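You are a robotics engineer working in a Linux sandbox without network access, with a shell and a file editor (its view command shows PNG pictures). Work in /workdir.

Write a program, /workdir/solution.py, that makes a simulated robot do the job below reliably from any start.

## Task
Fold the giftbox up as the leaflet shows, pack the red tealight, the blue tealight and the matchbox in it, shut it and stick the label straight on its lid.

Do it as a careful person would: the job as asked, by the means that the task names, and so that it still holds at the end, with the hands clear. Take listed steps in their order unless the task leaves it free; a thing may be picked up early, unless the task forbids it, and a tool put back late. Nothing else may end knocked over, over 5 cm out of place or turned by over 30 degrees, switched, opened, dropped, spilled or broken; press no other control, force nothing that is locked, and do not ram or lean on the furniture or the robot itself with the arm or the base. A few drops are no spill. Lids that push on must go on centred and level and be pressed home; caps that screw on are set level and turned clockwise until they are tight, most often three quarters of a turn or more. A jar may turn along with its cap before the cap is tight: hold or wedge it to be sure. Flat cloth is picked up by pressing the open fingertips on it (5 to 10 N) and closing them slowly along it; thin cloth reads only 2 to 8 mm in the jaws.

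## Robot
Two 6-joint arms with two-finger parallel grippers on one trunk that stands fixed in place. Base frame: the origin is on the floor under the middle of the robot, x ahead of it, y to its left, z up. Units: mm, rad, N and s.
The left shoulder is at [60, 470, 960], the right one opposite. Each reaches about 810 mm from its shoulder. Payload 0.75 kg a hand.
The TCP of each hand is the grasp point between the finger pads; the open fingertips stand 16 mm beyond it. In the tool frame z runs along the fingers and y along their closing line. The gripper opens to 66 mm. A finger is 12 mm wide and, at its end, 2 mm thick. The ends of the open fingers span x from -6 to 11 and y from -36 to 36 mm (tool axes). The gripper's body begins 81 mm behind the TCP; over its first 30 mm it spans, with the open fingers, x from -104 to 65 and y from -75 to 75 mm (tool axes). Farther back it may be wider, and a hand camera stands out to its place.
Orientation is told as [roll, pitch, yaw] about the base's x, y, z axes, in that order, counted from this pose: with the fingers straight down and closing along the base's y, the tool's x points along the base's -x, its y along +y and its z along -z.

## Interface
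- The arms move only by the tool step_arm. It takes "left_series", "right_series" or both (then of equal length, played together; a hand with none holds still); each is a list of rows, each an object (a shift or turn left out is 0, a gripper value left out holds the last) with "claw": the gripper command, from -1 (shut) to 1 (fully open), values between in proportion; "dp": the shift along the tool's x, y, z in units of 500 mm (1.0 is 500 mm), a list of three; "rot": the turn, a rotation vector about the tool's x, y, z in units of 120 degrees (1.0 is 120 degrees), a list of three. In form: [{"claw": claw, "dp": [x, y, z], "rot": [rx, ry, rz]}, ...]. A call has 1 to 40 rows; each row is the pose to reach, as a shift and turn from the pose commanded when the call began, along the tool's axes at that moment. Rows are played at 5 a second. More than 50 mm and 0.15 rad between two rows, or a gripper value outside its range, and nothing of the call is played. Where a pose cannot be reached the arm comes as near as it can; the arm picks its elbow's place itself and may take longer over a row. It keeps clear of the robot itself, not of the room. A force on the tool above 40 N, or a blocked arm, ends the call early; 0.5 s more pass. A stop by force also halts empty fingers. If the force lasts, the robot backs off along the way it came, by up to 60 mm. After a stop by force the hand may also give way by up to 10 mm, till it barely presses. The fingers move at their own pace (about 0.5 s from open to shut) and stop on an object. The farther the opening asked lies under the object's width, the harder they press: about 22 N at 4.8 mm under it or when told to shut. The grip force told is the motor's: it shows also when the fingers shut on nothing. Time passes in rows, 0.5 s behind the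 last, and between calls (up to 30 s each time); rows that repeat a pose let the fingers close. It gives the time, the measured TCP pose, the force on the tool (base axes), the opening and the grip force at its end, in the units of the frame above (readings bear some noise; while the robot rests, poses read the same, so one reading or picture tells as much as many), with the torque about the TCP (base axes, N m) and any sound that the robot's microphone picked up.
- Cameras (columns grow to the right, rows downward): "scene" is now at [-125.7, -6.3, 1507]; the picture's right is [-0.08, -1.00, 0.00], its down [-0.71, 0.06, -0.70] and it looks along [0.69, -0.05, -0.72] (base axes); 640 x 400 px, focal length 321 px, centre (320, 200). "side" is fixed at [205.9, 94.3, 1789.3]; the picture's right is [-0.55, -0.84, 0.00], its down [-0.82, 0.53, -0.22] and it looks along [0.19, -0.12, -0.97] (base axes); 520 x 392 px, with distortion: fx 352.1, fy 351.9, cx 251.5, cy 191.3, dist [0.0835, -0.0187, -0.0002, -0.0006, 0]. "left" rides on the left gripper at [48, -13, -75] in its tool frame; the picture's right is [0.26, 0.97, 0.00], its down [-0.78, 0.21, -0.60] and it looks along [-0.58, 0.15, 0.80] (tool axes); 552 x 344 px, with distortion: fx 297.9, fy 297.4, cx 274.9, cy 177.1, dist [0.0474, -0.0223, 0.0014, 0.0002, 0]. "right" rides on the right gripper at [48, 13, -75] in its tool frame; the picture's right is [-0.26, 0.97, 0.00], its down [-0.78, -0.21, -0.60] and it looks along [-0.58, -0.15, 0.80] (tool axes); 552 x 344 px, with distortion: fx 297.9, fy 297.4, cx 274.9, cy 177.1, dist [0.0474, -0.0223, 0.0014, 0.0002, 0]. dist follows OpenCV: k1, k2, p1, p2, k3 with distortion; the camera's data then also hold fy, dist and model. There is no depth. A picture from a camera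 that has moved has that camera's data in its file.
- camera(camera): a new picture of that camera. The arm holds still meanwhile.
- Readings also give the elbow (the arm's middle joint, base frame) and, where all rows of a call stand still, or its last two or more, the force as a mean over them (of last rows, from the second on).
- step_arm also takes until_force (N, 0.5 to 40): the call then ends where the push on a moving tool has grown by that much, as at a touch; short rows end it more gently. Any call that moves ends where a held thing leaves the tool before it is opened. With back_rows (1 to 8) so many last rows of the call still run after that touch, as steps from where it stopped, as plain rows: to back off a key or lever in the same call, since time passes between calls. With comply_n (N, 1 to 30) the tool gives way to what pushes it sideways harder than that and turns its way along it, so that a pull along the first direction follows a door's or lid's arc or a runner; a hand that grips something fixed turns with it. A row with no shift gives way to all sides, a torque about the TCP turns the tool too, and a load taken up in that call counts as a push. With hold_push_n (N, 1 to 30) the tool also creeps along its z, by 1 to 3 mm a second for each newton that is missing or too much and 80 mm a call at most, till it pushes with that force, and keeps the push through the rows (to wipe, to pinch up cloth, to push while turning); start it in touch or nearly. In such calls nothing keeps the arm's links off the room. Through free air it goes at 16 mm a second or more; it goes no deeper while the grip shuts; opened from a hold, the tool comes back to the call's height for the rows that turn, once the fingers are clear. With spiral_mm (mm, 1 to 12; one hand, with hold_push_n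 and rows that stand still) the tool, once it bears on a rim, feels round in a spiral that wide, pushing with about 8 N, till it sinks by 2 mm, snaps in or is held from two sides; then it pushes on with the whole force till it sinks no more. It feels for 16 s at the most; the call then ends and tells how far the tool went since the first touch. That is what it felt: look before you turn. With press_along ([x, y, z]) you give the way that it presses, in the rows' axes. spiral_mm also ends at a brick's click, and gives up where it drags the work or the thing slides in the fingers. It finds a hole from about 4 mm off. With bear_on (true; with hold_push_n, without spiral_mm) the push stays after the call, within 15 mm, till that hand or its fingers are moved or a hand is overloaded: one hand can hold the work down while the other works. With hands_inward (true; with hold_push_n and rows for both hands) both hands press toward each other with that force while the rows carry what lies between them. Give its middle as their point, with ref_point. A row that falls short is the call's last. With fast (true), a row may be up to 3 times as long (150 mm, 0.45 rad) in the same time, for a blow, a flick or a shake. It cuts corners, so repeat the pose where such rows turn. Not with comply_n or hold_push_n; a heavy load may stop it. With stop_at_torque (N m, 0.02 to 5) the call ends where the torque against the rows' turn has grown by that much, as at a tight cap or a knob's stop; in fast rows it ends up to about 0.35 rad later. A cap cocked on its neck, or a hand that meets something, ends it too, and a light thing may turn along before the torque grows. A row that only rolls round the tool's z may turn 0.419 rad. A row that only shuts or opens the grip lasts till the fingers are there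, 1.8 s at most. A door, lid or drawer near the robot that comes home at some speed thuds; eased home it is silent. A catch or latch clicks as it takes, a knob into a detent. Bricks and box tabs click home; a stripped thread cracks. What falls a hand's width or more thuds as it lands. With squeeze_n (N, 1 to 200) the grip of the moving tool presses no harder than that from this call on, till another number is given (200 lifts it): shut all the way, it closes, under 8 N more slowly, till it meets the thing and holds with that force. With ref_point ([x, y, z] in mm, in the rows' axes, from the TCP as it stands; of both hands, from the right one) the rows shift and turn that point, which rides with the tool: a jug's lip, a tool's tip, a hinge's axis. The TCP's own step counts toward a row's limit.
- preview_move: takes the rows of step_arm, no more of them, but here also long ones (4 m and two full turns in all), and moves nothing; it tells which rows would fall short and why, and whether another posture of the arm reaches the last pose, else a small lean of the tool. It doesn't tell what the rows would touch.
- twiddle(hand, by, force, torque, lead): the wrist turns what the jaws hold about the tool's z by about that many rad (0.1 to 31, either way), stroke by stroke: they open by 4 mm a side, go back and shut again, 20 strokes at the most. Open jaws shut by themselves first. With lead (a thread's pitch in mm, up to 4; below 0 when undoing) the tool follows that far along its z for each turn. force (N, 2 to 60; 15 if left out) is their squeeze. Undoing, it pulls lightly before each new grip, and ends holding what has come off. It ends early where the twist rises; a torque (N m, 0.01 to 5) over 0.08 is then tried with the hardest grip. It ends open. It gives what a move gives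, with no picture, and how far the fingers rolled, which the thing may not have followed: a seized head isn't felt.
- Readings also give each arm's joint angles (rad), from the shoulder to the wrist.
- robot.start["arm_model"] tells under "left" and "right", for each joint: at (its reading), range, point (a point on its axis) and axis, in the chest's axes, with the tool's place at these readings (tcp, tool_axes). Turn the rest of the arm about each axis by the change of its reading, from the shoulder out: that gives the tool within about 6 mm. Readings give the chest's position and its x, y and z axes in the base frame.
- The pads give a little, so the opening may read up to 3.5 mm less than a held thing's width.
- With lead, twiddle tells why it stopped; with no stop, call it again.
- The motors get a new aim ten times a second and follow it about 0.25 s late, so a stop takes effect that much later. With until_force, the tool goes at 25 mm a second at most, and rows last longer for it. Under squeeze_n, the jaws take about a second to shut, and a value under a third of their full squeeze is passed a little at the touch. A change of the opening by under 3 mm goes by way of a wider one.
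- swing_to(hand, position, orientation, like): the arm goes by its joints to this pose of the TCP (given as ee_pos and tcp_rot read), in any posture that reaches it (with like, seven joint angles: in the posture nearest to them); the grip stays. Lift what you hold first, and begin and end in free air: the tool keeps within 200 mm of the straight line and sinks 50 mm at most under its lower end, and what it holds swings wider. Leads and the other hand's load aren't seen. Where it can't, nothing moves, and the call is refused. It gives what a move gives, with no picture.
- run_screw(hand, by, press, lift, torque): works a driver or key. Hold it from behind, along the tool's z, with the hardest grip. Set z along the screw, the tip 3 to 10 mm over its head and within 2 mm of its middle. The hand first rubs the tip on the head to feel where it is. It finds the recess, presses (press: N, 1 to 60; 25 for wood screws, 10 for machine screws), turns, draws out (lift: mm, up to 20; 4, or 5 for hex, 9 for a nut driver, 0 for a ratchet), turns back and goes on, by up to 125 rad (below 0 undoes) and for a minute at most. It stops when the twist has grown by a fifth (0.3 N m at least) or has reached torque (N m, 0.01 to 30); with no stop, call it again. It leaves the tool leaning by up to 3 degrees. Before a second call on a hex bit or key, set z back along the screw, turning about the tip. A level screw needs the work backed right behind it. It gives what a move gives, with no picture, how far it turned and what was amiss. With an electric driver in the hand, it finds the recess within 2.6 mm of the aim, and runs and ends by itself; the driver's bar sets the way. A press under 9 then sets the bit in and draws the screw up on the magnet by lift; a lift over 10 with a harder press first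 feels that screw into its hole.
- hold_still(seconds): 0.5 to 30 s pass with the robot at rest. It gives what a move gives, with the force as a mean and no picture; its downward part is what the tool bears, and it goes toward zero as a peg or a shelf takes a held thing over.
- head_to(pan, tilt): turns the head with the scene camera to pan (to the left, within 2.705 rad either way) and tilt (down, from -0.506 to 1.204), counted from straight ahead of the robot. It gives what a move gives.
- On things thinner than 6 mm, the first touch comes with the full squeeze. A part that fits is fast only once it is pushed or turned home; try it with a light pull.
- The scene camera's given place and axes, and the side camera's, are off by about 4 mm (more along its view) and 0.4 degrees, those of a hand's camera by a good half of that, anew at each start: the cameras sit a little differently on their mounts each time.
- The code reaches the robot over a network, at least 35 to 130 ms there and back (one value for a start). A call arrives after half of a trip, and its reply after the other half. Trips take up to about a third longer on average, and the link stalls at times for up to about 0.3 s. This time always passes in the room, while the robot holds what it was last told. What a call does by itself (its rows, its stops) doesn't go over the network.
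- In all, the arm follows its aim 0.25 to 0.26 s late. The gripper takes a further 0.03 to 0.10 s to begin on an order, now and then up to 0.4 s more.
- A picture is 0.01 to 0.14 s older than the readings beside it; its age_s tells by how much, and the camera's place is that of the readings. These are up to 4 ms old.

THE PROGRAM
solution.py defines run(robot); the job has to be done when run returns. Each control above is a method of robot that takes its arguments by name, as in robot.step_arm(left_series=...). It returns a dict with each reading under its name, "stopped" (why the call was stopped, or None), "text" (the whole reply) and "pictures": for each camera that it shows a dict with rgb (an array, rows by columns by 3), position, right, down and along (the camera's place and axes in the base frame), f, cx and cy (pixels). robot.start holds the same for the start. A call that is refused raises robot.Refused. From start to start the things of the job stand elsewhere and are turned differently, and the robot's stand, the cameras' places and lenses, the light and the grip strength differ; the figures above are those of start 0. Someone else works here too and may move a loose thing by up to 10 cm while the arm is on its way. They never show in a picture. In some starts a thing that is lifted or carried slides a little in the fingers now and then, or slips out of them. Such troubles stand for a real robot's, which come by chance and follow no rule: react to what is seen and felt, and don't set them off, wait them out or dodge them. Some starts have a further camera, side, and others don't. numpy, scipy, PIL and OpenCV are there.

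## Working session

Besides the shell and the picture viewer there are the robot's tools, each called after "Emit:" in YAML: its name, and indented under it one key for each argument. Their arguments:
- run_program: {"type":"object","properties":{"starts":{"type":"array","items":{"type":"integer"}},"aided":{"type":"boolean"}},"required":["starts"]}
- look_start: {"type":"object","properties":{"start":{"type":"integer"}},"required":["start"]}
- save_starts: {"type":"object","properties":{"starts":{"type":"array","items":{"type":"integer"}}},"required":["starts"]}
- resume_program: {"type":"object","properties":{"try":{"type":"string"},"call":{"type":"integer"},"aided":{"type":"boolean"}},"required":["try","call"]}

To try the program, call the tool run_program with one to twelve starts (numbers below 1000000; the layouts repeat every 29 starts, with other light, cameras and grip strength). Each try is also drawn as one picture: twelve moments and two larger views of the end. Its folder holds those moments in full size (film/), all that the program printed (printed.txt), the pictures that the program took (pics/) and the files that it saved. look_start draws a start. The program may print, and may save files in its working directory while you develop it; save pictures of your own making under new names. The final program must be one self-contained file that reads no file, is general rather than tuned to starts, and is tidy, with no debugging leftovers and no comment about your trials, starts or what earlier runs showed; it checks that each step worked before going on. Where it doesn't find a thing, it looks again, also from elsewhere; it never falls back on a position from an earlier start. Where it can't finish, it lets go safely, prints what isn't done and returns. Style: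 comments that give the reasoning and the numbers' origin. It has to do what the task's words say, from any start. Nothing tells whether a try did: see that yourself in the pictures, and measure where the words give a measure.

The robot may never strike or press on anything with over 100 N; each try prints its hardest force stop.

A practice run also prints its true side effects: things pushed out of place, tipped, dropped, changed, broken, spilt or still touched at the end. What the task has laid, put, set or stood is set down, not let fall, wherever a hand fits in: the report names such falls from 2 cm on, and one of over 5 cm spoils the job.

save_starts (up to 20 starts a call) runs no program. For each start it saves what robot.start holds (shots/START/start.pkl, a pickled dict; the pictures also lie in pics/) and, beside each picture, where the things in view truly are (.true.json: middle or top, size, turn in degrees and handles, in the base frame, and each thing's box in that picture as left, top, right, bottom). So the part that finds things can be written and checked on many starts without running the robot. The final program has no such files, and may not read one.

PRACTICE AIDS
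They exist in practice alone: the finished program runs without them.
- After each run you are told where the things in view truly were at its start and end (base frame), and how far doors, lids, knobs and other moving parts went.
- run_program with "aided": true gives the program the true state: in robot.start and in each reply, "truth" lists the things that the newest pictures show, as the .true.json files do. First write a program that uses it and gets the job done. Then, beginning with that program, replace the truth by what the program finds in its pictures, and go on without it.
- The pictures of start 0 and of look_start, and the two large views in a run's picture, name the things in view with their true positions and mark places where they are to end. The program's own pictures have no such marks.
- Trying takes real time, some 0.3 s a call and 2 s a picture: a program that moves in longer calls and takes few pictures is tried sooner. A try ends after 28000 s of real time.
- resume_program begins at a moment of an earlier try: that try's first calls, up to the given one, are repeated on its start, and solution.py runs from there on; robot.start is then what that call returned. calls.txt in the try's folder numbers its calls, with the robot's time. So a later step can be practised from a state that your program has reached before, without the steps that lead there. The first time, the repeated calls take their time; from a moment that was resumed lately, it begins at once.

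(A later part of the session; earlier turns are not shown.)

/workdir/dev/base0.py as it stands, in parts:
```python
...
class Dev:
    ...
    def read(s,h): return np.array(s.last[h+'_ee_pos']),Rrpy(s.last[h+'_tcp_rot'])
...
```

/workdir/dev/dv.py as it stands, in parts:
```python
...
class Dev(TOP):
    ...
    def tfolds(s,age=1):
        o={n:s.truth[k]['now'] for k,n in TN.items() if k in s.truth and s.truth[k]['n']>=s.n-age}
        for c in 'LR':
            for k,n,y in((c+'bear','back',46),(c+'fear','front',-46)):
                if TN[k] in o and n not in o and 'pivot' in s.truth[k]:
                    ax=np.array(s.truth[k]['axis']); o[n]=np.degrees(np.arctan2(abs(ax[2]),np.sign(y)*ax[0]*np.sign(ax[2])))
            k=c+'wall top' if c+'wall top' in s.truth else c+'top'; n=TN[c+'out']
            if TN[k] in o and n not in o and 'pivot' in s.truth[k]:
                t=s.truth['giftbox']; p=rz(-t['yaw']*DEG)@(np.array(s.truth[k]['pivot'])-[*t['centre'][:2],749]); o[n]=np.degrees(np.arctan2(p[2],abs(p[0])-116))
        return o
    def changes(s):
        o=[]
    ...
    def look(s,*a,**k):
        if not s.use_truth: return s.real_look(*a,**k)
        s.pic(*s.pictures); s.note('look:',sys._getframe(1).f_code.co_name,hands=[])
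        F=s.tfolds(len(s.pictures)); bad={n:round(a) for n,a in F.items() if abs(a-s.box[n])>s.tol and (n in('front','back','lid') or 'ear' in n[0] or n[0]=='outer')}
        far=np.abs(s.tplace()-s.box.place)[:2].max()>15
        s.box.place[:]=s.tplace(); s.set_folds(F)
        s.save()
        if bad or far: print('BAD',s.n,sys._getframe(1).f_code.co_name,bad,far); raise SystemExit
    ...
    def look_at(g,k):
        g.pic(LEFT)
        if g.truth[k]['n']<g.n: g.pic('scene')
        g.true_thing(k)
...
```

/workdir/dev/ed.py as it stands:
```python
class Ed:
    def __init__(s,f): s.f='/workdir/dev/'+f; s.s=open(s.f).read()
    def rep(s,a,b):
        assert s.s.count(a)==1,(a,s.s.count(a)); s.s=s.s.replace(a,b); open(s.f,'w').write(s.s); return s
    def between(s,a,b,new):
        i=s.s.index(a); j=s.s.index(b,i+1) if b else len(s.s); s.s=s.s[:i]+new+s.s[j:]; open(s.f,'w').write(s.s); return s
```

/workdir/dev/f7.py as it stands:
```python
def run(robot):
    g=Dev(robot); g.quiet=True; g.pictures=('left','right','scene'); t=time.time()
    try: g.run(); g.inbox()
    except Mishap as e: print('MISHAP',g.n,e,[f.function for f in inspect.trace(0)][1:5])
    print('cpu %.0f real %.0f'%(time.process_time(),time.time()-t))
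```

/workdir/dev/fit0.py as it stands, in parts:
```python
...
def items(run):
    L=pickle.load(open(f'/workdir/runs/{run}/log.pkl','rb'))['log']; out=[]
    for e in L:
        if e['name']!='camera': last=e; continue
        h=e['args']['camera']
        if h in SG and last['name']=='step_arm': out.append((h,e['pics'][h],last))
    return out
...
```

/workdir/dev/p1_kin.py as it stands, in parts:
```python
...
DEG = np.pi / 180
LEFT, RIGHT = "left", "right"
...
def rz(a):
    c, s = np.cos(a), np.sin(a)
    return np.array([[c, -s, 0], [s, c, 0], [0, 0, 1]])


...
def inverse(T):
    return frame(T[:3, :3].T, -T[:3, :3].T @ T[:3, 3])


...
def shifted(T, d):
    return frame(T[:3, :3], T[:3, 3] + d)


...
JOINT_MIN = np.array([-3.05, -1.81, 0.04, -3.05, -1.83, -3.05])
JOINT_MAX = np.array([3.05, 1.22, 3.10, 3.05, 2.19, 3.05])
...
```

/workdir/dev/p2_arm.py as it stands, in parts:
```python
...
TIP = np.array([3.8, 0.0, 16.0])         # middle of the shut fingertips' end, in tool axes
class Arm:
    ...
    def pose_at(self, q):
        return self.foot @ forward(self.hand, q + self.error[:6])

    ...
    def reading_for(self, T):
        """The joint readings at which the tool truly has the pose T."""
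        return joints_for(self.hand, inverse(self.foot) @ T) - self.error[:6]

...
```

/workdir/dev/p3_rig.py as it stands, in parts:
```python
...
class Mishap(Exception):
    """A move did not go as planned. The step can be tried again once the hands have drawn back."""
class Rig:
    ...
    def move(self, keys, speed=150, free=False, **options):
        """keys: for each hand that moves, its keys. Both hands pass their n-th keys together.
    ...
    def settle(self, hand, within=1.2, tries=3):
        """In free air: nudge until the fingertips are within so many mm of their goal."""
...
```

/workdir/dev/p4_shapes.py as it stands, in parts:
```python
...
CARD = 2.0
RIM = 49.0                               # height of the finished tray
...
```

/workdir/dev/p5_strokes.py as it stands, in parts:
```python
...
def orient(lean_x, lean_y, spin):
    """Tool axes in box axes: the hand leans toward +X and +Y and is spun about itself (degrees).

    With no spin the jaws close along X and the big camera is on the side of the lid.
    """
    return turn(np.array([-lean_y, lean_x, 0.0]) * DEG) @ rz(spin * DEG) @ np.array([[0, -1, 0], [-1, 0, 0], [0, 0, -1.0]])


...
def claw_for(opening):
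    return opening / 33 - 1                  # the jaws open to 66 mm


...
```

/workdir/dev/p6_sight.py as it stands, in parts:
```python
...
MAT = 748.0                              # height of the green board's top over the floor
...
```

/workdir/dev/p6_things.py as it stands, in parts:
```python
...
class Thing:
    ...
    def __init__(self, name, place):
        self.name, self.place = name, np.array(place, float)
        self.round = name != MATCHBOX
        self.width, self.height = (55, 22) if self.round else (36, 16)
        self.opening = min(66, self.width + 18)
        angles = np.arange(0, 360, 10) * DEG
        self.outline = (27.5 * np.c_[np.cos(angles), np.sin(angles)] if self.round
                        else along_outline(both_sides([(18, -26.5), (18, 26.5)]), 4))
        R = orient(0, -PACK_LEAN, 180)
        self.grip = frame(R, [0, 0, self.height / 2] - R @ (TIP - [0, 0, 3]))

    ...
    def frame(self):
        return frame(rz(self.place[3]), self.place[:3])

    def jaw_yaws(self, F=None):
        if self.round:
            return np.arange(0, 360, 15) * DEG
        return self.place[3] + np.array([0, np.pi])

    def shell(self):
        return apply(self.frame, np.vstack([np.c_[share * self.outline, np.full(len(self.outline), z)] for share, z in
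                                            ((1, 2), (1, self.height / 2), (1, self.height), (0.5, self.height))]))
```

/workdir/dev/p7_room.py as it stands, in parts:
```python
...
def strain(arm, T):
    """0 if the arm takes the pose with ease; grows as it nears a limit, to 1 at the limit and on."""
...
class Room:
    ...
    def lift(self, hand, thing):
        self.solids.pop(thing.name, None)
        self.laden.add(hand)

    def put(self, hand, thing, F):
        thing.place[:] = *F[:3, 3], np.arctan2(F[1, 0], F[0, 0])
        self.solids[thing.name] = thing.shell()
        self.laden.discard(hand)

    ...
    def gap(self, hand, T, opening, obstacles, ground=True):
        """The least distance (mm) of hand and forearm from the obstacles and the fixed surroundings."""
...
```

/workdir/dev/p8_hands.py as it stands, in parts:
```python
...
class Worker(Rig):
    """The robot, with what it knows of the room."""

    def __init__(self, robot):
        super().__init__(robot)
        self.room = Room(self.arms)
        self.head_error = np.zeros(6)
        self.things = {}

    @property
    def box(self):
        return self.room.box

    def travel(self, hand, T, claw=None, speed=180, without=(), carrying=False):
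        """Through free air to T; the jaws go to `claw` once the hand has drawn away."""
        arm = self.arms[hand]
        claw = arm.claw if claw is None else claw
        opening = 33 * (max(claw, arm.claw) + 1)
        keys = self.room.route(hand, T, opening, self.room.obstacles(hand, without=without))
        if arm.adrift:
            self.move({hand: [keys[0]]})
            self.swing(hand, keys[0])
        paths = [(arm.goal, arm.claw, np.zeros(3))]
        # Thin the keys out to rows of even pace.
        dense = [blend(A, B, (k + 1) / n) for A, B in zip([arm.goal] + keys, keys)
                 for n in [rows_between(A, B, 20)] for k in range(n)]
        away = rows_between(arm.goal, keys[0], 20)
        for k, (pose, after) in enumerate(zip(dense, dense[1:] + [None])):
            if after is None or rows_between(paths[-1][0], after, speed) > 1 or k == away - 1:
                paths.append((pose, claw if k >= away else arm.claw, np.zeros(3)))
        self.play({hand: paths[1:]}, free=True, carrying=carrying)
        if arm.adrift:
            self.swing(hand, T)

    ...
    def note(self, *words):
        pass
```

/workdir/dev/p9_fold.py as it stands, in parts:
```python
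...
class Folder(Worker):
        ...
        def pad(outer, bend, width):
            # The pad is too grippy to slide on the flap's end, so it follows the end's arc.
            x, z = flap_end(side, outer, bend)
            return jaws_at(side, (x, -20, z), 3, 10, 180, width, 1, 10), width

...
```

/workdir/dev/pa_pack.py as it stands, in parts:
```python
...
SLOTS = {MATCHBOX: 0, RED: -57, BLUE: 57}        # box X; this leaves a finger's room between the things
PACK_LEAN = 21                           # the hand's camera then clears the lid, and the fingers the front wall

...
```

Emit:
run_program:
  starts: [4,6,25]
  aided: true

```text
start 4: the program ran to its end; ended at 129 s after 78 calls; force stops 0; side effects: none; picture: runs/094_start4/film.png
truly, at the start (base frame, mm): giftbox middle [339.0, -50.0, 749.0], turned -90.0 degrees; red tealight middle [524.0, 319.0, 759.0], turned 113.0 degrees; giftbox inside top [343.0, -50.0, 750.0], turned -90.0 degrees; blue tealight middle [434.0, 207.0, 759.0], turned -144.0 degrees; matchbox middle [553.0, 144.0, 756.0], turned -83.0 degrees; label middle [393.0, -355.0, 823.0], turned -90.0 degrees; giftbox right outer wall middle [339.0, -189.0, 749.0], turned to 0.0 degrees (shut 90.0, open 0.0); giftbox right front ear middle [271.0, -183.0, 749.0], turned to -0.0 degrees (shut 90.0, open 0.0); giftbox right wall top middle [339.0, -215.0, 749.0], turned to -0.0 degrees (shut 90.0, open 0.0); giftbox right back ear middle [407.0, -183.0, 749.0], turned to 0.0 degrees (shut 90.0, open 0.0); giftbox right inner wall middle [339.0, -240.0, 749.0], turned to -0.0 degrees (shut 90.0, open 0.0); giftbox front wall middle [270.0, -50.0, 749.0], turned to 0.0 degrees (shut 90.0, open 0.0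); giftbox left inner wall middle [339.0, 140.0, 749.0], turned to -0.0 degrees (shut 90.0, open 0.0); giftbox left wall top middle [339.0, 115.0, 749.0], turned to -0.0 degrees (shut 90.0, open 0.0); giftbox left outer wall middle [339.0, 89.0, 749.0], turned to 0.0 degrees (shut 90.0, open 0.0); giftbox left front ear middle [271.0, 83.0, 749.0], turned to -0.0 degrees (shut 90.0, open 0.0)
truly, at the end (base frame, mm): giftbox middle [339.0, -50.0, 749.0], turned -90.0 degrees; red tealight middle [524.0, 319.0, 759.0], turned 113.0 degrees; giftbox inside top [343.0, -50.0, 750.0], turned -90.0 degrees; blue tealight middle [435.0, 300.0, 759.0], turned -144.0 degrees; matchbox middle [347.0, 302.0, 756.0], turned -83.0 degrees; label middle [393.0, -355.0, 823.0], turned -90.0 degrees; giftbox left inner wall middle [339.0, 140.0, 749.0], turned to 0.0 degrees (shut 90.0, open 0.0); label feeder middle [445.0, -355.0, 785.0], turned -90.0 degrees; giftbox left wall top middle [339.0, 115.0, 749.0], turned to 0.0 degrees (shut 90.0, open 0.0); giftbox left outer wall middle [339.0, 89.0, 749.0], turned to -0.0 degrees (shut 90.0, open 0.0); giftbox right inner wall middle [339.0, -240.0, 749.0], turned to 0.0 degrees (shut 90.0, open 0.0); giftbox left back ear middle [407.0, 83.0, 749.0], turned to 0.0 degrees (shut 90.0, open 0.0); giftbox left front ear middle [271.0, 83.0, 749.0], turned to -0.0 degrees (shut 90.0, open 0.0); giftbox right wall top middle [339.0, -215.0, 749.0], turned to 0.0 degrees (shut 90.0, open 0.0); giftbox right outer wall middle [339.0, -189.0, 749.0], turned to -0.0 degrees (shut 90.0, open 0.0); giftbox left lid wing middle [478.0, 74.0, 749.0], turned to 0.0 degrees (shut 90.0, open 0.0)
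truly, parts that move: giftbox right outer wall turns from 90 (shut) to 0 (open) degrees: 0 at the start, 0 to 0 on the way, -0 at the end; giftbox right front ear turns from 90 (shut) to 0 (open) degrees: -0 at the start, -0 to -0 on the way, -0 at the end; giftbox right wall top turns from 90 (shut) to 0 (open) degrees: -0 at the start, -0 to -0 on the way, 0 at the end; giftbox right back ear turns from 90 (shut) to 0 (open) degrees: 0 at the start, 0 to 0 on the way, 0 at the end; giftbox right inner wall turns from 90 (shut) to 0 (open) degrees: -0 at the start, -0 to -0 on the way, 0 at the end; giftbox front wall turns from 90 (shut) to 0 (open) degrees: 0 at the start, 0 to 0 on the way, 0 at the end; giftbox left inner wall turns from 90 (shut) to 0 (open) degrees: -0 at the start, -0 to -0 on the way, 0 at the end; giftbox left wall top turns from 90 (shut) to 0 (open) degrees: -0 at the start, -0 to -0 on the way, 0 at the end
BAD 78 run {'front': 180} False

start 6: the program ran to its end; ended at 95 s after 60 calls; force stops 0; side effects: none; picture: runs/094_start6/film.png
truly, at the start (base frame, mm): giftbox middle [289.0, 0.0, 749.0], turned -90.0 degrees; red tealight middle [374.0, 352.0, 759.0], turned 93.0 degrees; giftbox inside top [293.0, 0.0, 750.0], turned -90.0 degrees; blue tealight middle [518.0, 350.0, 759.0], turned -97.0 degrees; matchbox middle [477.0, 219.0, 756.0], turned 118.0 degrees; label middle [343.0, -305.0, 823.0], turned -90.0 degrees; giftbox left inner wall middle [289.0, 190.0, 749.0], turned to -0.0 degrees (shut 90.0, open 0.0); giftbox left wall top middle [289.0, 165.0, 749.0], turned to -0.0 degrees (shut 90.0, open 0.0); giftbox left back ear middle [357.0, 133.0, 749.0], turned to 0.0 degrees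 (shut 90.0, open 0.0); giftbox left outer wall middle [289.0, 139.0, 749.0], turned to 0.0 degrees (shut 90.0, open 0.0); giftbox left lid wing middle [428.0, 124.0, 749.0], turned to 0.0 degrees (shut 90.0, open 0.0); giftbox front wall middle [220.0, 0.0, 749.0], turned to 0.0 degrees (shut 90.0, open 0.0); giftbox left front ear middle [221.0, 133.0, 749.0], turned to -0.0 degrees (shut 90.0, open 0.0); giftbox back wall middle [359.0, 0.0, 749.0], turned to -0.0 degrees (shut 90.0, open 0.0); green project board middle [354.0, 0.0, 744.0], turned -90.0 degrees; giftbox right outer wall middle [289.0, -139.0, 749.0], turned to 0.0 degrees (shut 90.0, open 0.0)
truly, at the end (base frame, mm): giftbox middle [289.0, 0.0, 749.0], turned -90.0 degrees; red tealight middle [374.0, 352.0, 759.0], turned 93.0 degrees; giftbox inside top [293.0, 0.0, 750.0], turned -90.0 degrees; blue tealight middle [518.0, 350.0, 759.0], turned -97.0 degrees; matchbox middle [266.0, 309.0, 756.0], turned 118.0 degrees; label middle [343.0, -305.0, 823.0], turned -90.0 degrees; giftbox left inner wall middle [289.0, 190.0, 749.0], turned to 0.0 degrees (shut 90.0, open 0.0); giftbox left wall top middle [289.0, 165.0, 749.0], turned to 0.0 degrees (shut 90.0, open 0.0); giftbox left outer wall middle [289.0, 139.0, 749.0], turned to -0.0 degrees (shut 90.0, open 0.0); giftbox left front ear middle [221.0, 133.0, 749.0], turned to -0.0 degrees (shut 90.0, open 0.0); giftbox left back ear middle [357.0, 133.0, 749.0], turned to 0.0 degrees (shut 90.0, open 0.0); label feeder middle [395.0, -305.0, 785.0], turned -90.0 degrees; giftbox left lid wing middle [428.0, 124.0, 749.0], turned to 0.0 degrees (shut 90.0, open 0.0); giftbox right inner wall middle [289.0, -190.0, 749.0], turned to 0.0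 degrees (shut 90.0, open 0.0); giftbox right wall top middle [289.0, -165.0, 749.0], turned to 0.0 degrees (shut 90.0, open 0.0); giftbox right outer wall middle [289.0, -139.0, 749.0], turned to -0.0 degrees (shut 90.0, open 0.0)
truly, parts that move: giftbox left inner wall turns from 90 (shut) to 0 (open) degrees: -0 at the start, -0 to -0 on the way, 0 at the end; giftbox left wall top turns from 90 (shut) to 0 (open) degrees: -0 at the start, -0 to -0 on the way, 0 at the end; giftbox left back ear turns from 90 (shut) to 0 (open) degrees: 0 at the start, 0 to 0 on the way, 0 at the end; giftbox left outer wall turns from 90 (shut) to 0 (open) degrees: 0 at the start, 0 to 0 on the way, -0 at the end; giftbox left lid wing turns from 90 (shut) to 0 (open) degrees: 0 at the start, 0 to 0 on the way, 0 at the end; giftbox front wall turns from 90 (shut) to 0 (open) degrees: 0 at the start, 0 to 0 on the way, 0 at the end; giftbox left front ear turns from 90 (shut) to 0 (open) degrees: -0 at the start, -0 to -0 on the way, -0 at the end; giftbox back wall turns from 90 (shut) to 0 (open) degrees: -0 at the start, -0 to -0 on the way, -0 at the end
BAD 60 run {'front': 180} False

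start 25: the program ran to its end; ended at 83 s after 44 calls; force stops 0; side effects: none; picture: runs/094_start25/film.png
truly, at the start (base frame, mm): giftbox middle [332.0, -121.0, 749.0], turned -90.0 degrees; red tealight middle [548.0, 210.0, 759.0], turned 76.0 degrees; giftbox inside top [336.0, -121.0, 750.0], turned -90.0 degrees; blue tealight middle [297.0, 175.0, 759.0], turned -157.0 degrees; matchbox middle [544.0, 84.0, 756.0], turned 142.0 degrees; label middle [386.0, -426.0, 823.0], turned -90.0 degrees; giftbox right back ear middle [400.0, -253.0, 749.0], turned to 0.0 degrees (shut 90.0, open 0.0); giftbox right lid wing middle [471.0, -245.0, 749.0], turned to 0.0 degrees (shut 90.0, open 0.0); label feeder middle [438.0, -426.0, 785.0], turned -90.0 degrees; giftbox right wall top middle [332.0, -286.0, 749.0], turned to -0.0 degrees (shut 90.0, open 0.0); giftbox right outer wall middle [332.0, -260.0, 749.0], turned to 0.0 degrees (shut 90.0, open 0.0); giftbox right inner wall middle [332.0, -311.0, 749.0], turned to -0.0 degrees (shut 90.0, open 0.0); giftbox back wall middle [401.0, -121.0, 749.0], turned to -0.0 degrees (shut 90.0, open 0.0); giftbox right front ear middle [264.0, -254.0, 749.0], turned to -0.0 degrees (shut 90.0, open 0.0); giftbox lid middle [470.0, -121.0, 749.0], turned to -0.0 degrees (shut 90.0, open 0.0); green project board middle [397.0, -121.0, 744.0], turned -90.0 degrees
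truly, at the end (base frame, mm): giftbox middle [332.0, -121.0, 749.0], turned -90.0 degrees; red tealight middle [548.0, 210.0, 759.0], turned 76.0 degrees; giftbox inside top [336.0, -121.0, 750.0], turned -90.0 degrees; blue tealight middle [297.0, 175.0, 759.0], turned -157.0 degrees; matchbox middle [544.0, 84.0, 756.0], turned 142.0 degrees; label middle [386.0, -426.0, 823.0], turned -90.0 degrees; giftbox left lid wing middle [471.0, 4.0, 749.0], turned to 0.0 degrees (shut 90.0, open 0.0); giftbox left back ear middle [399.0, 12.0, 749.0], turned to 0.0 degrees (shut 90.0, open 0.0); label feeder middle [438.0, -426.0, 785.0], turned -90.0 degrees; giftbox right inner wall middle [332.0, -311.0, 749.0], turned to -0.0 degrees (shut 90.0, open 0.0); giftbox right wall top middle [332.0, -286.0, 749.0], turned to -0.0 degrees (shut 90.0, open 0.0); giftbox left inner wall middle [332.0, 70.0, 749.0], turned to -0.0 degrees (shut 90.0, open 0.0); giftbox left wall top middle [332.0, 45.0, 749.0], turned to -0.0 degrees (shut 90.0, open 0.0); giftbox tuck flap middle [535.0, -121.0, 749.0], turned to -0.0 degrees (shut 90.0, open 0.0); giftbox right outer wall middle [332.0, -260.0, 749.0], turned to 0.0 degrees (shut 90.0, open 0.0); giftbox left outer wall middle [332.0, 19.0, 749.0], turned to 0.0 degrees (shut 90.0, open 0.0)
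truly, parts that move: giftbox right back ear turns from 90 (shut) to 0 (open) degrees: 0 at the start, 0 to 0 on the way, 0 at the end; giftbox right lid wing turns from 90 (shut) to 0 (open) degrees: 0 at the start, 0 to 0 on the way, 0 at the end; giftbox right wall top turns from 90 (shut) to 0 (open) degrees: -0 at the start, -0 to -0 on the way, -0 at the end; giftbox right outer wall turns from 90 (shut) to 0 (open) degrees: 0 at the start, 0 to 0 on the way, 0 at the end; giftbox right inner wall turns from 90 (shut) to 0 (open) degrees: -0 at the start, -0 to -0 on the way, -0 at the end; giftbox back wall turns from 90 (shut) to 0 (open) degrees: -0 at the start, -0 to -0 on the way, -0 at the end; giftbox right front ear turns from 90 (shut) to 0 (open) degrees: -0 at the start, -0 to -0 on the way, -0 at the end; giftbox lid turns from 90 (shut) to 0 (open) degrees: -0 at the start, -0 to -0 on the way, -0 at the end
MISHAP 44 out of reach ['run', 'clear_away', 'pick', 'travel']
cpu 8 real 95
```

```bash
cd /workdir/dev; python3 - <<'E'
exec(open('ed.py').read())
e=Ed('p6_things.py')
e.between("        R = orient(0, -PACK_LEAN, 180)","    @property","\n")
e.between("    def jaw_yaws(","    def shell(",'''    def jaw_yaws(self):
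        return np.arange(0, 360, 15) * DEG if self.round else self.place[3] + np.array([0, np.pi])

    def grip(self, lean):
        """The tool's pose in the thing's axes, with the pads at half its height."""
        R = orient(*lean)
        return frame(R, [0, 0, self.height / 2] - R @ (TIP - [0, 0, 3]))

''')
e=Ed('pa_pack.py')
e.between("PACK_LEAN = 21",None,'''PACK_LEAN = (0, -21, 180)                # the hand's cameras then clear the lid, and the fingers the front wall
OTHER_LEANS = (PACK_LEAN, (0, 0, 0), (0, -21, 0))


class Packer(Folder):
    """The left hand moves the things, which all lie on its side."""

    def freedom(self, thing, T, obstacles):
        """How much room (mm) the left hand has to come down to T; the joints' limits count likewise."""
        poses = [shifted(T, [0, 0, up]) for up in (0, 25, 70)]
        ease = 20 - 20 * max(strain(self.arms[LEFT], pose) for pose in poses)
        return ease if ease < 0 else min([ease] + [self.room.gap(LEFT, pose, thing.opening, obstacles, False) for pose in poses])

    def best_grip(self, thing, leans):
        """(freedom, yaw, lean). Among free grips, the one that turns the wrist least on the way to the box."""
        arm, obstacles = self.arms[LEFT], self.room.obstacles(LEFT, without=[thing.name])
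        at_box, found = arm.reading_for(self.box.frame @ thing.grip(leans[0])), []
        for lean in leans:
            for yaw in thing.jaw_yaws():
                T = frame(rz(yaw), thing.place[:3]) @ thing.grip(lean)
                free = self.freedom(thing, T, obstacles)
                found.append((min(free, 14) - np.abs(arm.reading_for(T) - at_box)[3:].sum(), free, yaw, lean))
        return max(found)[1:]

    def pick(self, name, leans):
        """Returns the grip, or None. The thing may be moved at any time, so it is looked at twice on the way down."""
        thing, arm = self.things[name], self.arms[LEFT]
        free, yaw, lean = self.best_grip(thing, leans)
        grip, F = thing.grip(lean), frame(rz(yaw), thing.place[:3])
        for height, leeway in ((65, 25), (thing.height + 8, 3)):
            self.travel(LEFT, shifted(F @ grip, [0, 0, height]), claw_for(thing.opening), without=[name] * (height < 65))
            self.look_at(name)
            if np.linalg.norm(thing.place[:2] - F[:2, 3]) > leeway:
                self.note("moved", name, thing.place[:2] - F[:2, 3])
                self.move({LEFT: [shifted(arm.goal, [0, 0, 80 - height])]})
                self.look_at(name)
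                return None
            F = frame(rz(max(thing.jaw_yaws(), key=lambda other: np.cos(other - yaw))), thing.place[:3])
        T = F @ grip
        self.move({LEFT: [shifted(T, [0, 0, thing.height])]}, 50, free=True)
        self.settle(LEFT, 1.5)
        self.move({LEFT: [T]}, 50)
        self.move({LEFT: [(T, claw_for(thing.width - 8))] * 6})
        self.note("gripped", name, "free %.0f" % free)
        if not self.holds(thing):
            self.move({LEFT: [(T, claw_for(thing.opening))] * 3 + [shifted(T, [0, 0, 65])]}, 70)
            self.look_at(name)
            return None
        self.room.lift(LEFT, thing)
        self.move({LEFT: [shifted(T, [0, 0, 35])]}, 70, carrying=True)
        return grip

    def holds(self, thing):
        """The pads give by about 2 mm; empty jaws close on to the 8 mm less that were asked."""
        return abs(self.arms[LEFT].opening - (thing.width - 2)) < 3.5

    def set_down(self, thing, F, grip, over):
        """Set the held thing down at the frame F, coming from `over` mm above it."""
        T = F @ grip
        self.travel(LEFT, shifted(T, [0, 0, over]), speed=140, carrying=True)
        self.settle(LEFT, 1.5)
        self.note("over")
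        self.move({LEFT: [shifted(T, [0, 0, 8])]}, 60, carrying=True)
        self.move({LEFT: [T, T]}, 20, carrying=True)
        self.note("down")
        self.move({LEFT: [(T, claw_for(thing.width + 5))] * 4})
        self.room.put(LEFT, thing, F)
        self.move({LEFT: [shifted(T, -25 * T[:3, 2]), shifted(T, [0, 0, over - 20] - 25 * T[:3, 2])]}, 60)

    def set_aside(self, name, leeway):
        """To a free spot on the board where `leeway` is not negative, turned so that it can be packed later."""
        thing, grip = self.things[name], self.pick(name, OTHER_LEANS)
        if grip is None:
            return
        apart = np.min([np.linalg.norm(self.board - other.place[:2], axis=1)
                        for other in self.things.values() if other is not thing], 0)
        worth = np.minimum(np.minimum(leeway(self.board), apart - 75), 10)
        worth -= 0.02 * np.linalg.norm(self.board - thing.place[:2], axis=1)
        obstacles, held = self.room.obstacles(LEFT), self.arms[LEFT].goal @ inverse(grip)
        best = (-np.inf, None)
        for k in np.argsort(-worth)[:150:3]:
            for by in (0, 40, -40, 80, -80):
                F = frame(rz(by * DEG) @ held[:3, :3], [*self.board[k], MAT])
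                if worth[k] - abs(by) / 40 > best[0]:
                    later = max(self.freedom(thing, F @ frame(rz(half)) @ thing.grip(PACK_LEAN), obstacles) for half in (0, np.pi))
                    short = 12 - min(self.freedom(thing, F @ grip, obstacles), later, 12)
                    best = max(best, (worth[k] - abs(by) / 40 - 3 * short, F), key=lambda choice: choice[0])
        self.set_down(thing, best[1], grip, 35)
        self.note("parked", name, thing.place[:2], leeway(thing.place[None, :2]), "%.0f" % best[0])

    def clear_away(self, places):
        """Things that lie where the blank or the left hand will be are set aside."""
        def leeway(points):
            x, y = np.array([(points - place[:2]) @ rz(place[2])[:2, :2] for place in places]).transpose(2, 0, 1)
            # How far the hand reaches beside the left flap and beside the lid, plus a thing's radius.
            return np.minimum(-235 - x, np.maximum(-280 - x, np.abs(y) - 90)).min(0)

        for _ in range(6):
            name = min(self.things, key=lambda name: leeway(self.things[name].place[None, :2])[0])
            if leeway(self.things[name].place[None, :2])[0] >= -3:
                return
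            self.set_aside(name, leeway)

    def pack(self, name):
        thing, grip = self.things[name], None
        while grip is None:
            if self.best_grip(thing, [PACK_LEAN])[0] < 3:
                self.set_aside(name, lambda points: points[:, 1] - self.box.place[1] - 190)
            grip = self.pick(name, [PACK_LEAN])
        self.look()
        self.set_down(thing, self.box.frame @ frame(p=(SLOTS[name], 2, CARD)), grip, RIM + 12)
        self.look()
''')
e=Ed('dv.py'); e.rep("        return o\n    def changes","        return {n:a for n,a in o.items() if a<175}\n    def changes")
e=Ed('p8_hands.py'); e.rep('''        claw = arm.claw if claw is None else claw
''','''        claw = arm.claw if claw is None else claw
        q = arm.reading_for(T)
        if (q < JOINT_MIN).any() or (q > JOINT_MAX).any() or np.linalg.norm(arm.pose_at(q) - T) > 2:
            raise Mishap("out of reach")
''')
E
./mk.sh f7.py
```

```text
(no output)
```

Emit:
run_program:
  starts: [4,6,25]
  aided: true

```text
start 4: the program ran to its end; ended at 267 s after 141 calls; force stops 0; side effects: giftbox is still touched; picture: runs/095_start4/film.png
truly, at the start (base frame, mm): giftbox middle [339.0, -50.0, 749.0], turned -90.0 degrees; red tealight middle [524.0, 319.0, 759.0], turned 113.0 degrees; giftbox inside top [343.0, -50.0, 750.0], turned -90.0 degrees; blue tealight middle [434.0, 207.0, 759.0], turned -144.0 degrees; matchbox middle [553.0, 144.0, 756.0], turned -83.0 degrees; label middle [393.0, -355.0, 823.0], turned -90.0 degrees; giftbox right outer wall middle [339.0, -189.0, 749.0], turned to 0.0 degrees (shut 90.0, open 0.0); giftbox right front ear middle [271.0, -183.0, 749.0], turned to -0.0 degrees (shut 90.0, open 0.0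); giftbox right wall top middle [339.0, -215.0, 749.0], turned to -0.0 degrees (shut 90.0, open 0.0); giftbox right back ear middle [407.0, -183.0, 749.0], turned to 0.0 degrees (shut 90.0, open 0.0); giftbox right inner wall middle [339.0, -240.0, 749.0], turned to -0.0 degrees (shut 90.0, open 0.0); giftbox front wall middle [270.0, -50.0, 749.0], turned to 0.0 degrees (shut 90.0, open 0.0); giftbox left inner wall middle [339.0, 140.0, 749.0], turned to -0.0 degrees (shut 90.0, open 0.0); giftbox left wall top middle [339.0, 115.0, 749.0], turned to -0.0 degrees (shut 90.0, open 0.0); giftbox left outer wall middle [339.0, 89.0, 749.0], turned to 0.0 degrees (shut 90.0, open 0.0); giftbox left front ear middle [271.0, 83.0, 749.0], turned to -0.0 degrees (shut 90.0, open 0.0)
truly, at the end (base frame, mm): giftbox middle [385.0, 14.0, 749.0], turned -89.0 degrees; red tealight middle [525.0, 319.0, 759.0], turned 113.0 degrees; giftbox inside top [389.0, 14.0, 750.0], turned -89.0 degrees; blue tealight middle [347.0, 303.0, 759.0], turned -144.0 degrees; matchbox middle [436.0, 301.0, 756.0], turned -83.0 degrees; label middle [394.0, -354.0, 823.0], turned -90.0 degrees; green project board middle [405.0, -49.0, 744.0], turned -90.0 degrees; giftbox back wall middle [452.0, 15.0, 760.0], turned to 28.8 degrees (shut 90.0, open 0.0); giftbox front wall middle [341.0, 13.0, 772.0], turned to 94.0 degrees (shut 90.0, open 0.0); giftbox right outer wall middle [387.0, -126.0, 749.0], turned to 0.1 degrees (shut 90.0, open 0.0); giftbox right back ear middle [452.0, -118.0, 760.0], turned to 1.0 degrees (shut 90.0, open 0.0); giftbox right front ear middle [332.0, -117.0, 771.0], turned to -32.3 degrees (shut 90.0, open 0.0); giftbox right wall top middle [388.0, -151.0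, 749.0], turned to -0.0 degrees (shut 90.0, open 0.0); giftbox lid middle [512.0, 16.0, 794.0], turned to 0.5 degrees (shut 90.0, open 0.0); giftbox left front ear middle [329.0, 143.0, 771.0], turned to -32.3 degrees (shut 90.0, open 0.0); giftbox right lid wing middle [515.0, -109.0, 794.0], turned to 0.7 degrees (shut 90.0, open 0.0)
truly, parts that move: giftbox right outer wall turns from 90 (shut) to 0 (open) degrees: 0 at the start, 0 to 0.6 on the way, 0.1 at the end; giftbox right front ear turns from 90 (shut) to 0 (open) degrees: -0 at the start, -58.7 to 0.2 on the way, -32.3 at the end; giftbox right wall top turns from 90 (shut) to 0 (open) degrees: -0 at the start, -0 to -0 on the way, -0 at the end; giftbox right back ear turns from 90 (shut) to 0 (open) degrees: 0 at the start, 0 to 1.1 on the way, 1 at the end; giftbox right inner wall turns from 90 (shut) to 0 (open) degrees: -0 at the start, -0 to -0 on the way, -0 at the end; giftbox front wall turns from 90 (shut) to 0 (open) degrees: 0 at the start, 0 to 157 on the way, 94 at the end; giftbox left inner wall turns from 90 (shut) to 0 (open) degrees: -0 at the start, -0 to 21.4 on the way, 8.5 at the end; giftbox left wall top turns from 90 (shut) to 0 (open) degrees: -0 at the start, -0 to 56.6 on the way, 28.9 at the end
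BAD 141 raise_front {('front ear', -1): -32, ('front ear', 1): -32} False

start 6: the program ran to its end; ended at 246 s after 127 calls; force stops 0; side effects: giftbox is still touched; picture: runs/095_start6/film.png
truly, at the start (base frame, mm): giftbox middle [289.0, 0.0, 749.0], turned -90.0 degrees; red tealight middle [374.0, 352.0, 759.0], turned 93.0 degrees; giftbox inside top [293.0, 0.0, 750.0], turned -90.0 degrees; blue tealight middle [518.0, 350.0, 759.0], turned -97.0 degrees; matchbox middle [477.0, 219.0, 756.0], turned 118.0 degrees; label middle [343.0, -305.0, 823.0], turned -90.0 degrees; giftbox left inner wall middle [289.0, 190.0, 749.0], turned to -0.0 degrees (shut 90.0, open 0.0); giftbox left wall top middle [289.0, 165.0, 749.0], turned to -0.0 degrees (shut 90.0, open 0.0); giftbox left back ear middle [357.0, 133.0, 749.0], turned to 0.0 degrees (shut 90.0, open 0.0); giftbox left outer wall middle [289.0, 139.0, 749.0], turned to 0.0 degrees (shut 90.0, open 0.0); giftbox left lid wing middle [428.0, 124.0, 749.0], turned to 0.0 degrees (shut 90.0, open 0.0); giftbox front wall middle [220.0, 0.0, 749.0], turned to 0.0 degrees (shut 90.0, open 0.0); giftbox left front ear middle [221.0, 133.0, 749.0], turned to -0.0 degrees (shut 90.0, open 0.0); giftbox back wall middle [359.0, 0.0, 749.0], turned to -0.0 degrees (shut 90.0, open 0.0); green project board middle [354.0, 0.0, 744.0], turned -90.0 degrees; giftbox right outer wall middle [289.0, -139.0, 749.0], turned to 0.0 degrees (shut 90.0, open 0.0)
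truly, at the end (base frame, mm): giftbox middle [376.0, 60.0, 749.0], turned -87.0 degrees; red tealight middle [374.0, 352.0, 759.0], turned 93.0 degrees; giftbox inside top [380.0, 61.0, 750.0], turned -87.0 degrees; blue tealight middle [518.0, 350.0, 759.0], turned -97.0 degrees; matchbox middle [282.0, 349.0, 756.0], turned 118.0 degrees; label middle [343.0, -305.0, 823.0], turned -90.0 degrees; green project board middle [354.0, 0.0, 744.0], turned -90.0 degrees; giftbox back wall middle [444.0, 64.0, 756.0], turned to 16.8 degrees (shut 90.0, open 0.0); giftbox front wall middle [332.0, 58.0, 772.0], turned to 95.1 degrees (shut 90.0, open 0.0); giftbox right outer wall middle [384.0, -79.0, 749.0], turned to 0.1 degrees (shut 90.0, open 0.0); giftbox right back ear middle [450.0, -69.0, 756.0], turned to 0.9 degrees (shut 90.0, open 0.0); giftbox right front ear middle [328.0, -72.0, 772.0], turned to -36.3 degrees (shut 90.0, open 0.0); giftbox left front ear middle [313.0, 186.0, 772.0], turned to -36.3 degrees (shut 90.0, open 0.0); giftbox right wall top middle [385.0, -105.0, 749.0], turned to -0.0 degrees (shut 90.0, open 0.0); giftbox lid middle [510.0, 68.0, 776.0], turned to 0.1 degrees (shut 90.0, open 0.0); giftbox right lid wing middle [518.0, -56.0, 776.0], turned to 0.2 degrees (shut 90.0, open 0.0)
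truly, parts that move: giftbox left inner wall turns from 90 (shut) to 0 (open) degrees: -0 at the start, -0 to 31.1 on the way, 14.6 at the end; giftbox left wall top turns from 90 (shut) to 0 (open) degrees: -0 at the start, -0 to 60.1 on the way, 30.1 at the end; giftbox left back ear turns from 90 (shut) to 0 (open) degrees: 0 at the start, 0 to 0.2 on the way, 0.2 at the end; giftbox left outer wall turns from 90 (shut) to 0 (open) degrees: 0 at the start, -0.2 to 21.2 on the way, 4 at the end; giftbox left lid wing turns from 90 (shut) to 0 (open) degrees: 0 at the start, 0 to 0 on the way, -0 at the end; giftbox front wall turns from 90 (shut) to 0 (open) degrees: 0 at the start, 0 to 158.7 on the way, 95.1 at the end; giftbox left front ear turns from 90 (shut) to 0 (open) degrees: -0 at the start, -64.7 to -0 on the way, -36.3 at the end; giftbox back wall turns from 90 (shut) to 0 (open) degrees: -0 at the start, -0.1 to 41.5 on the way, 16.8 at the end
BAD 127 raise_front {('front ear', -1): -36, ('front ear', 1): -36} False

start 25: the program ran to its end; ended at 243 s after 126 calls; force stops 0; side effects: giftbox is still touched; picture: runs/095_start25/film.png
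truly, at the start (base frame, mm): giftbox middle [332.0, -121.0, 749.0], turned -90.0 degrees; red tealight middle [548.0, 210.0, 759.0], turned 76.0 degrees; giftbox inside top [336.0, -121.0, 750.0], turned -90.0 degrees; blue tealight middle [297.0, 175.0, 759.0], turned -157.0 degrees; matchbox middle [544.0, 84.0, 756.0], turned 142.0 degrees; label middle [386.0, -426.0, 823.0], turned -90.0 degrees; giftbox right back ear middle [400.0, -253.0, 749.0], turned to 0.0 degrees (shut 90.0, open 0.0); giftbox right lid wing middle [471.0, -245.0, 749.0], turned to 0.0 degrees (shut 90.0, open 0.0); label feeder middle [438.0, -426.0, 785.0], turned -90.0 degrees; giftbox right wall top middle [332.0, -286.0, 749.0], turned to -0.0 degrees (shut 90.0, open 0.0); giftbox right outer wall middle [332.0, -260.0, 749.0], turned to 0.0 degrees (shut 90.0, open 0.0); giftbox right inner wall middle [332.0, -311.0, 749.0], turned to -0.0 degrees (shut 90.0, open 0.0); giftbox back wall middle [401.0, -121.0, 749.0], turned to -0.0 degrees (shut 90.0, open 0.0); giftbox right front ear middle [264.0, -254.0, 749.0], turned to -0.0 degrees (shut 90.0, open 0.0); giftbox lid middle [470.0, -121.0, 749.0], turned to -0.0 degrees (shut 90.0, open 0.0); green project board middle [397.0, -121.0, 744.0], turned -90.0 degrees
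truly, at the end (base frame, mm): giftbox middle [393.0, -56.0, 749.0], turned -90.0 degrees; red tealight middle [548.0, 209.0, 759.0], turned 76.0 degrees; giftbox inside top [397.0, -56.0, 750.0], turned -90.0 degrees; blue tealight middle [297.0, 175.0, 759.0], turned -157.0 degrees; matchbox middle [465.0, 235.0, 756.0], turned 142.0 degrees; label middle [387.0, -426.0, 823.0], turned -90.0 degrees; green project board middle [397.0, -121.0, 744.0], turned -90.0 degrees; giftbox back wall middle [460.0, -56.0, 761.0], turned to 29.3 degrees (shut 90.0, open 0.0); giftbox front wall middle [348.0, -56.0, 772.0], turned to 92.0 degrees (shut 90.0, open 0.0); giftbox right outer wall middle [394.0, -196.0, 749.0], turned to 0.1 degrees (shut 90.0, open 0.0); giftbox right back ear middle [459.0, -188.0, 760.0], turned to 1.0 degrees (shut 90.0, open 0.0); giftbox right front ear middle [341.0, -188.0, 771.0], turned to -24.3 degrees (shut 90.0, open 0.0); giftbox right wall top middle [395.0, -221.0, 749.0], turned to -0.0 degrees (shut 90.0, open 0.0); giftbox left front ear middle [339.0, 75.0, 771.0], turned to -24.3 degrees (shut 90.0, open 0.0); giftbox lid middle [519.0, -55.0, 794.0], turned to 0.5 degrees (shut 90.0, open 0.0); giftbox right lid wing middle [521.0, -180.0, 795.0], turned to -0.0 degrees (shut 90.0, open 0.0)
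truly, parts that move: giftbox right back ear turns from 90 (shut) to 0 (open) degrees: 0 at the start, 0 to 1 on the way, 1 at the end; giftbox right lid wing turns from 90 (shut) to 0 (open) degrees: 0 at the start, 0 to 0 on the way, -0 at the end; giftbox right wall top turns from 90 (shut) to 0 (open) degrees: -0 at the start, -0 to -0 on the way, -0 at the end; giftbox right outer wall turns from 90 (shut) to 0 (open) degrees: 0 at the start, 0 to 0.7 on the way, 0.1 at the end; giftbox right inner wall turns from 90 (shut) to 0 (open) degrees: -0 at the start, -0 to -0 on the way, -0 at the end; giftbox back wall turns from 90 (shut) to 0 (open) degrees: -0 at the start, -0.1 to 60.4 on the way, 29.3 at the end; giftbox right front ear turns from 90 (shut) to 0 (open) degrees: -0 at the start, -46.3 to 0.1 on the way, -24.3 at the end; giftbox lid turns from 90 (shut) to 0 (open) degrees: -0 at the start, -0 to 0.6 on the way, 0.5 at the end
BAD 126 raise_front {('front ear', -1): -24, ('front ear', 1): -24} False
```

```bash
cd /workdir/runs; for s in 6 4; do echo == $s; grep -v "cal \|over\|down t" 095_start$s/log.txt | cut -c1-190; done
```

```text
== 6
43 surveyed t76 r e[0.1 0.8 0.6] F[-1  3  0] o66.2 | 
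51 gripped matchbox free 20 t84 l e[-1.  -0.   0.3] F[-1  0  3] o34.2 | 
57 parked matchbox [296. 344.] [9.4] 5 t95 l e[-0.   0.3  1. ] F[-1 -1 -3] o41.2 | 
60 look: run t95 l e[-0.   0.3  1. ] F[-1 -1 -3] o41.2 | 
72 under t116 l e[-4.3  3.5  0. ] F[-5 -2  4] o66.0 | Lin 2, Lout 3, Ltop 2
73 lifted t118 l e[-1.  -0.1 -0.7] F[ 0  0 -2] o38.3 | Lin 8, Lout 19, Ltop 8
74 creased t122 l e[-1.6  0.6  0.5] F[-6 -3  3] o20.5 | Lin 22, Lout 2, Ltop 55
76 handle t125 l e[0.2 0.  0.7] F[-3 -4  1] o1.0 | Lin 20, Lout 14, Ltop 51
78 dragged t129 l e[ 0.2 -1.6 -1. ] F[-3 -6  2] o1.0 | Lout 12, Ltop 54, box off [-1. -4. -1.] t0
83 front tilt t146 l e[-0.2 -1.6 -0.5] F[ 2  2 -1] o1.0 | Lin 18, Lout 17, Ltop 51, box off [ -2. -21.  -1.] t52, f 52
89 look: break_wall_creases t151 l e[ 0.  -1.5  0.5] F[-3 -5  1] o1.0 | Lout 12, Ltop 54, box off [-1. -2. -0.] t1, f 26
100 back tilt t185 l e[ 1.2 -1.1  0.4] F[-1 -4  1] o1.0 | Lout 20, Ltop 48, b 42, box off [-1. 12. -1.] t42
106 look: break_wall_creases t192 l e[-0.9  8.5  6.3] F[0 3 9] o0.9 | Lin 25, Lout -0, Ltop 60, b 16, box off [1. 8. 2.] t9
117 look: break_wall_creases t202 l e[0.2 0.7 0.9] F[-1 -1 -3] o65.6 | Lin 15, Lout 7, Ltop 30, box off [-1.1 -4.   1. ] t0
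122 front held t240 l e[ 1.5 -2.1 -1.1] F[-4 -6  6] o34.1 | Lfear -65, Lout 4, Rfear -65, box off [1.1 1.9 0. ] t0, f 159
127 look: raise_front t245 l e[-1.   0.2 -3. ] F[-1  0 -2] o33.7 | Lfear -36, Rfear -36, box off [1.1 1.9 0. ] t0, f 95
== 4
42 surveyed t74 r e[-0.4  1.1  0.7] F[-1  3  0] o66.3 | 
49 gripped matchbox free 20 t82 l e[-0.3 -0.3 -0.1] F[2 2 1] o34.1 | 
57 parked matchbox [432. 312.] [11.9] 6 t95 l e[0.3 1.1 0.9] F[ 0  1 -3] o41.0 | 
66 gripped blue tealight free 20 t105 l e[-0.5  0.4 -0.9] F[-3 -4  1] o52.8 | 
75 parked blue tealight [344. 312.] [11.9] 7 t117 l e[0.7 0.8 1.4] F[ 0  0 -2] o59.8 | 
78 look: run t117 l e[0.7 0.8 1.4] F[ 0  0 -2] o59.8 | 
86 under t137 l e[-2.4  4.4  0.7] F[-4 -2  2] o66.2 | Lin 2, Lout 4, Ltop 2
87 lifted t138 l e[-0.2  1.  -0.5] F[-2 -1 -3] o38.6 | Lin 8, Lout 18, Ltop 8
88 creased t143 l e[-0.9  2.   0.7] F[-3 -2  2] o20.3 | Lin 21, Lout 1, Ltop 57
91 handle t147 l e[0.4 0.7 1. ] F[4 4 0] o0.8 | Lin 20, Lout 15, Ltop 50
93 dragged t150 l e[ 0.1  0.4 -0.1] F[-3 -5  1] o0.8 | Lout 13, Ltop 53
98 front tilt t167 l e[ 1.  -0.9  1.5] F[ 3  2 -3] o0.8 | Lin 17, Lout 18, Ltop 50, box off [ -1.9 -16.2   0.3] t52, f 52
104 look: break_wall_creases t172 l e[ 0.2 -0.   0.6] F[-4 -6  1] o0.8 | Lout 13, Ltop 54, f 27
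115 back tilt t206 l e[ 1.8  0.7 -2.3] F[ 0 -3 -2] o0.7 | Lin 19, Lout 18, Ltop 49, b 60, box off [ 0. 22.  1.] t62
121 look: break_wall_creases t213 l e[-0.6  0.6 -1. ] F[0 1 2] o0.7 | Lout 9, Ltop 56, b 36, box off [-2. -2.  1.] t0
129 look: break_wall_creases t220 l e[-0.5  2.1  1.6] F[ 0  0 -3] o65.6 | Lin 8, Lout 6, Ltop 29, b 29
136 front held t261 l e[ 1.8 -2.2  0.5] F[-5 -6  6] o34.1 | Lfear -59, Lout 3, Rfear -59, box off [-1.  2.  0.] t0, f 157
141 look: raise_front t267 l e[0.1 0.8 0.9] F[ 0  0 -3] o33.7 | Lfear -32, Rfear -32, box off [-1.  2.  0.] t0, f 94
```

```bash
cd /workdir/runs/095_start6; ls film; sed -n 88,108p calls.txt | tr '\n' ';'; python3 - <<'E'
import cv2,glob,numpy as np
fs=sorted(glob.glob('film/*'))
im=cv2.imread(fs[9]); print(im.shape,fs[9])
ims=[cv2.imread(f) for f in [fs[7],fs[8],fs[9]]]
H=400; ims=[cv2.resize(i,(int(i.shape[1]*H/i.shape[0]),H)) for i in ims]
a=np.hstack(ims)
b=[cv2.imread(glob.glob('pics/*%s.png'%c)[0]) for c in('left',)]
import os
L=sorted(glob.glob('pics/*left.png')); print(L[-5:])
b=np.hstack([cv2.imread(f)[::-1,::-1] for f in L[-4:-1]])
W=max(a.shape[1],b.shape[1]); pad=lambda i:np.pad(i,((0,0),(0,W-i.shape[1]),(0,0)))
cv2.imwrite('/workdir/pics/a.png',np.vstack([pad(a),pad(b)]))
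E
```

```text
00_0s.png
01_12s.png
02_33s.png
03_56s.png
04_76s.png
05_95s.png
06_106s.png
07_129s.png
08_152s.png
09_185s.png
10_215s.png
11_246s.png
88 151.6 s camera;89 151.6 s camera;90 155.2 s step_arm;91 156.0 s step_arm;92 157.0 s step_arm;93 158.0 s step_arm;94 158.9 s step_arm;95 160.0 s step_arm;96 163.2 s step_arm;97 164.1 s step_arm;98 165.3 s step_arm;99 169.1 s step_arm;100 184.6 s hold_still;101 187.0 s step_arm;102 189.3 s step_arm;103 191.9 s step_arm;104 192.0 s camera;105 192.0 s camera;106 192.1 s camera;107 194.5 s step_arm;108 195.3 s step_arm;(400, 640, 3) film/09_185s.png
['pics/072_left.png', 'pics/108_left.png', 'pics/128_left.png', 'pics/139_left.png', 'pics/151_left.png']
```

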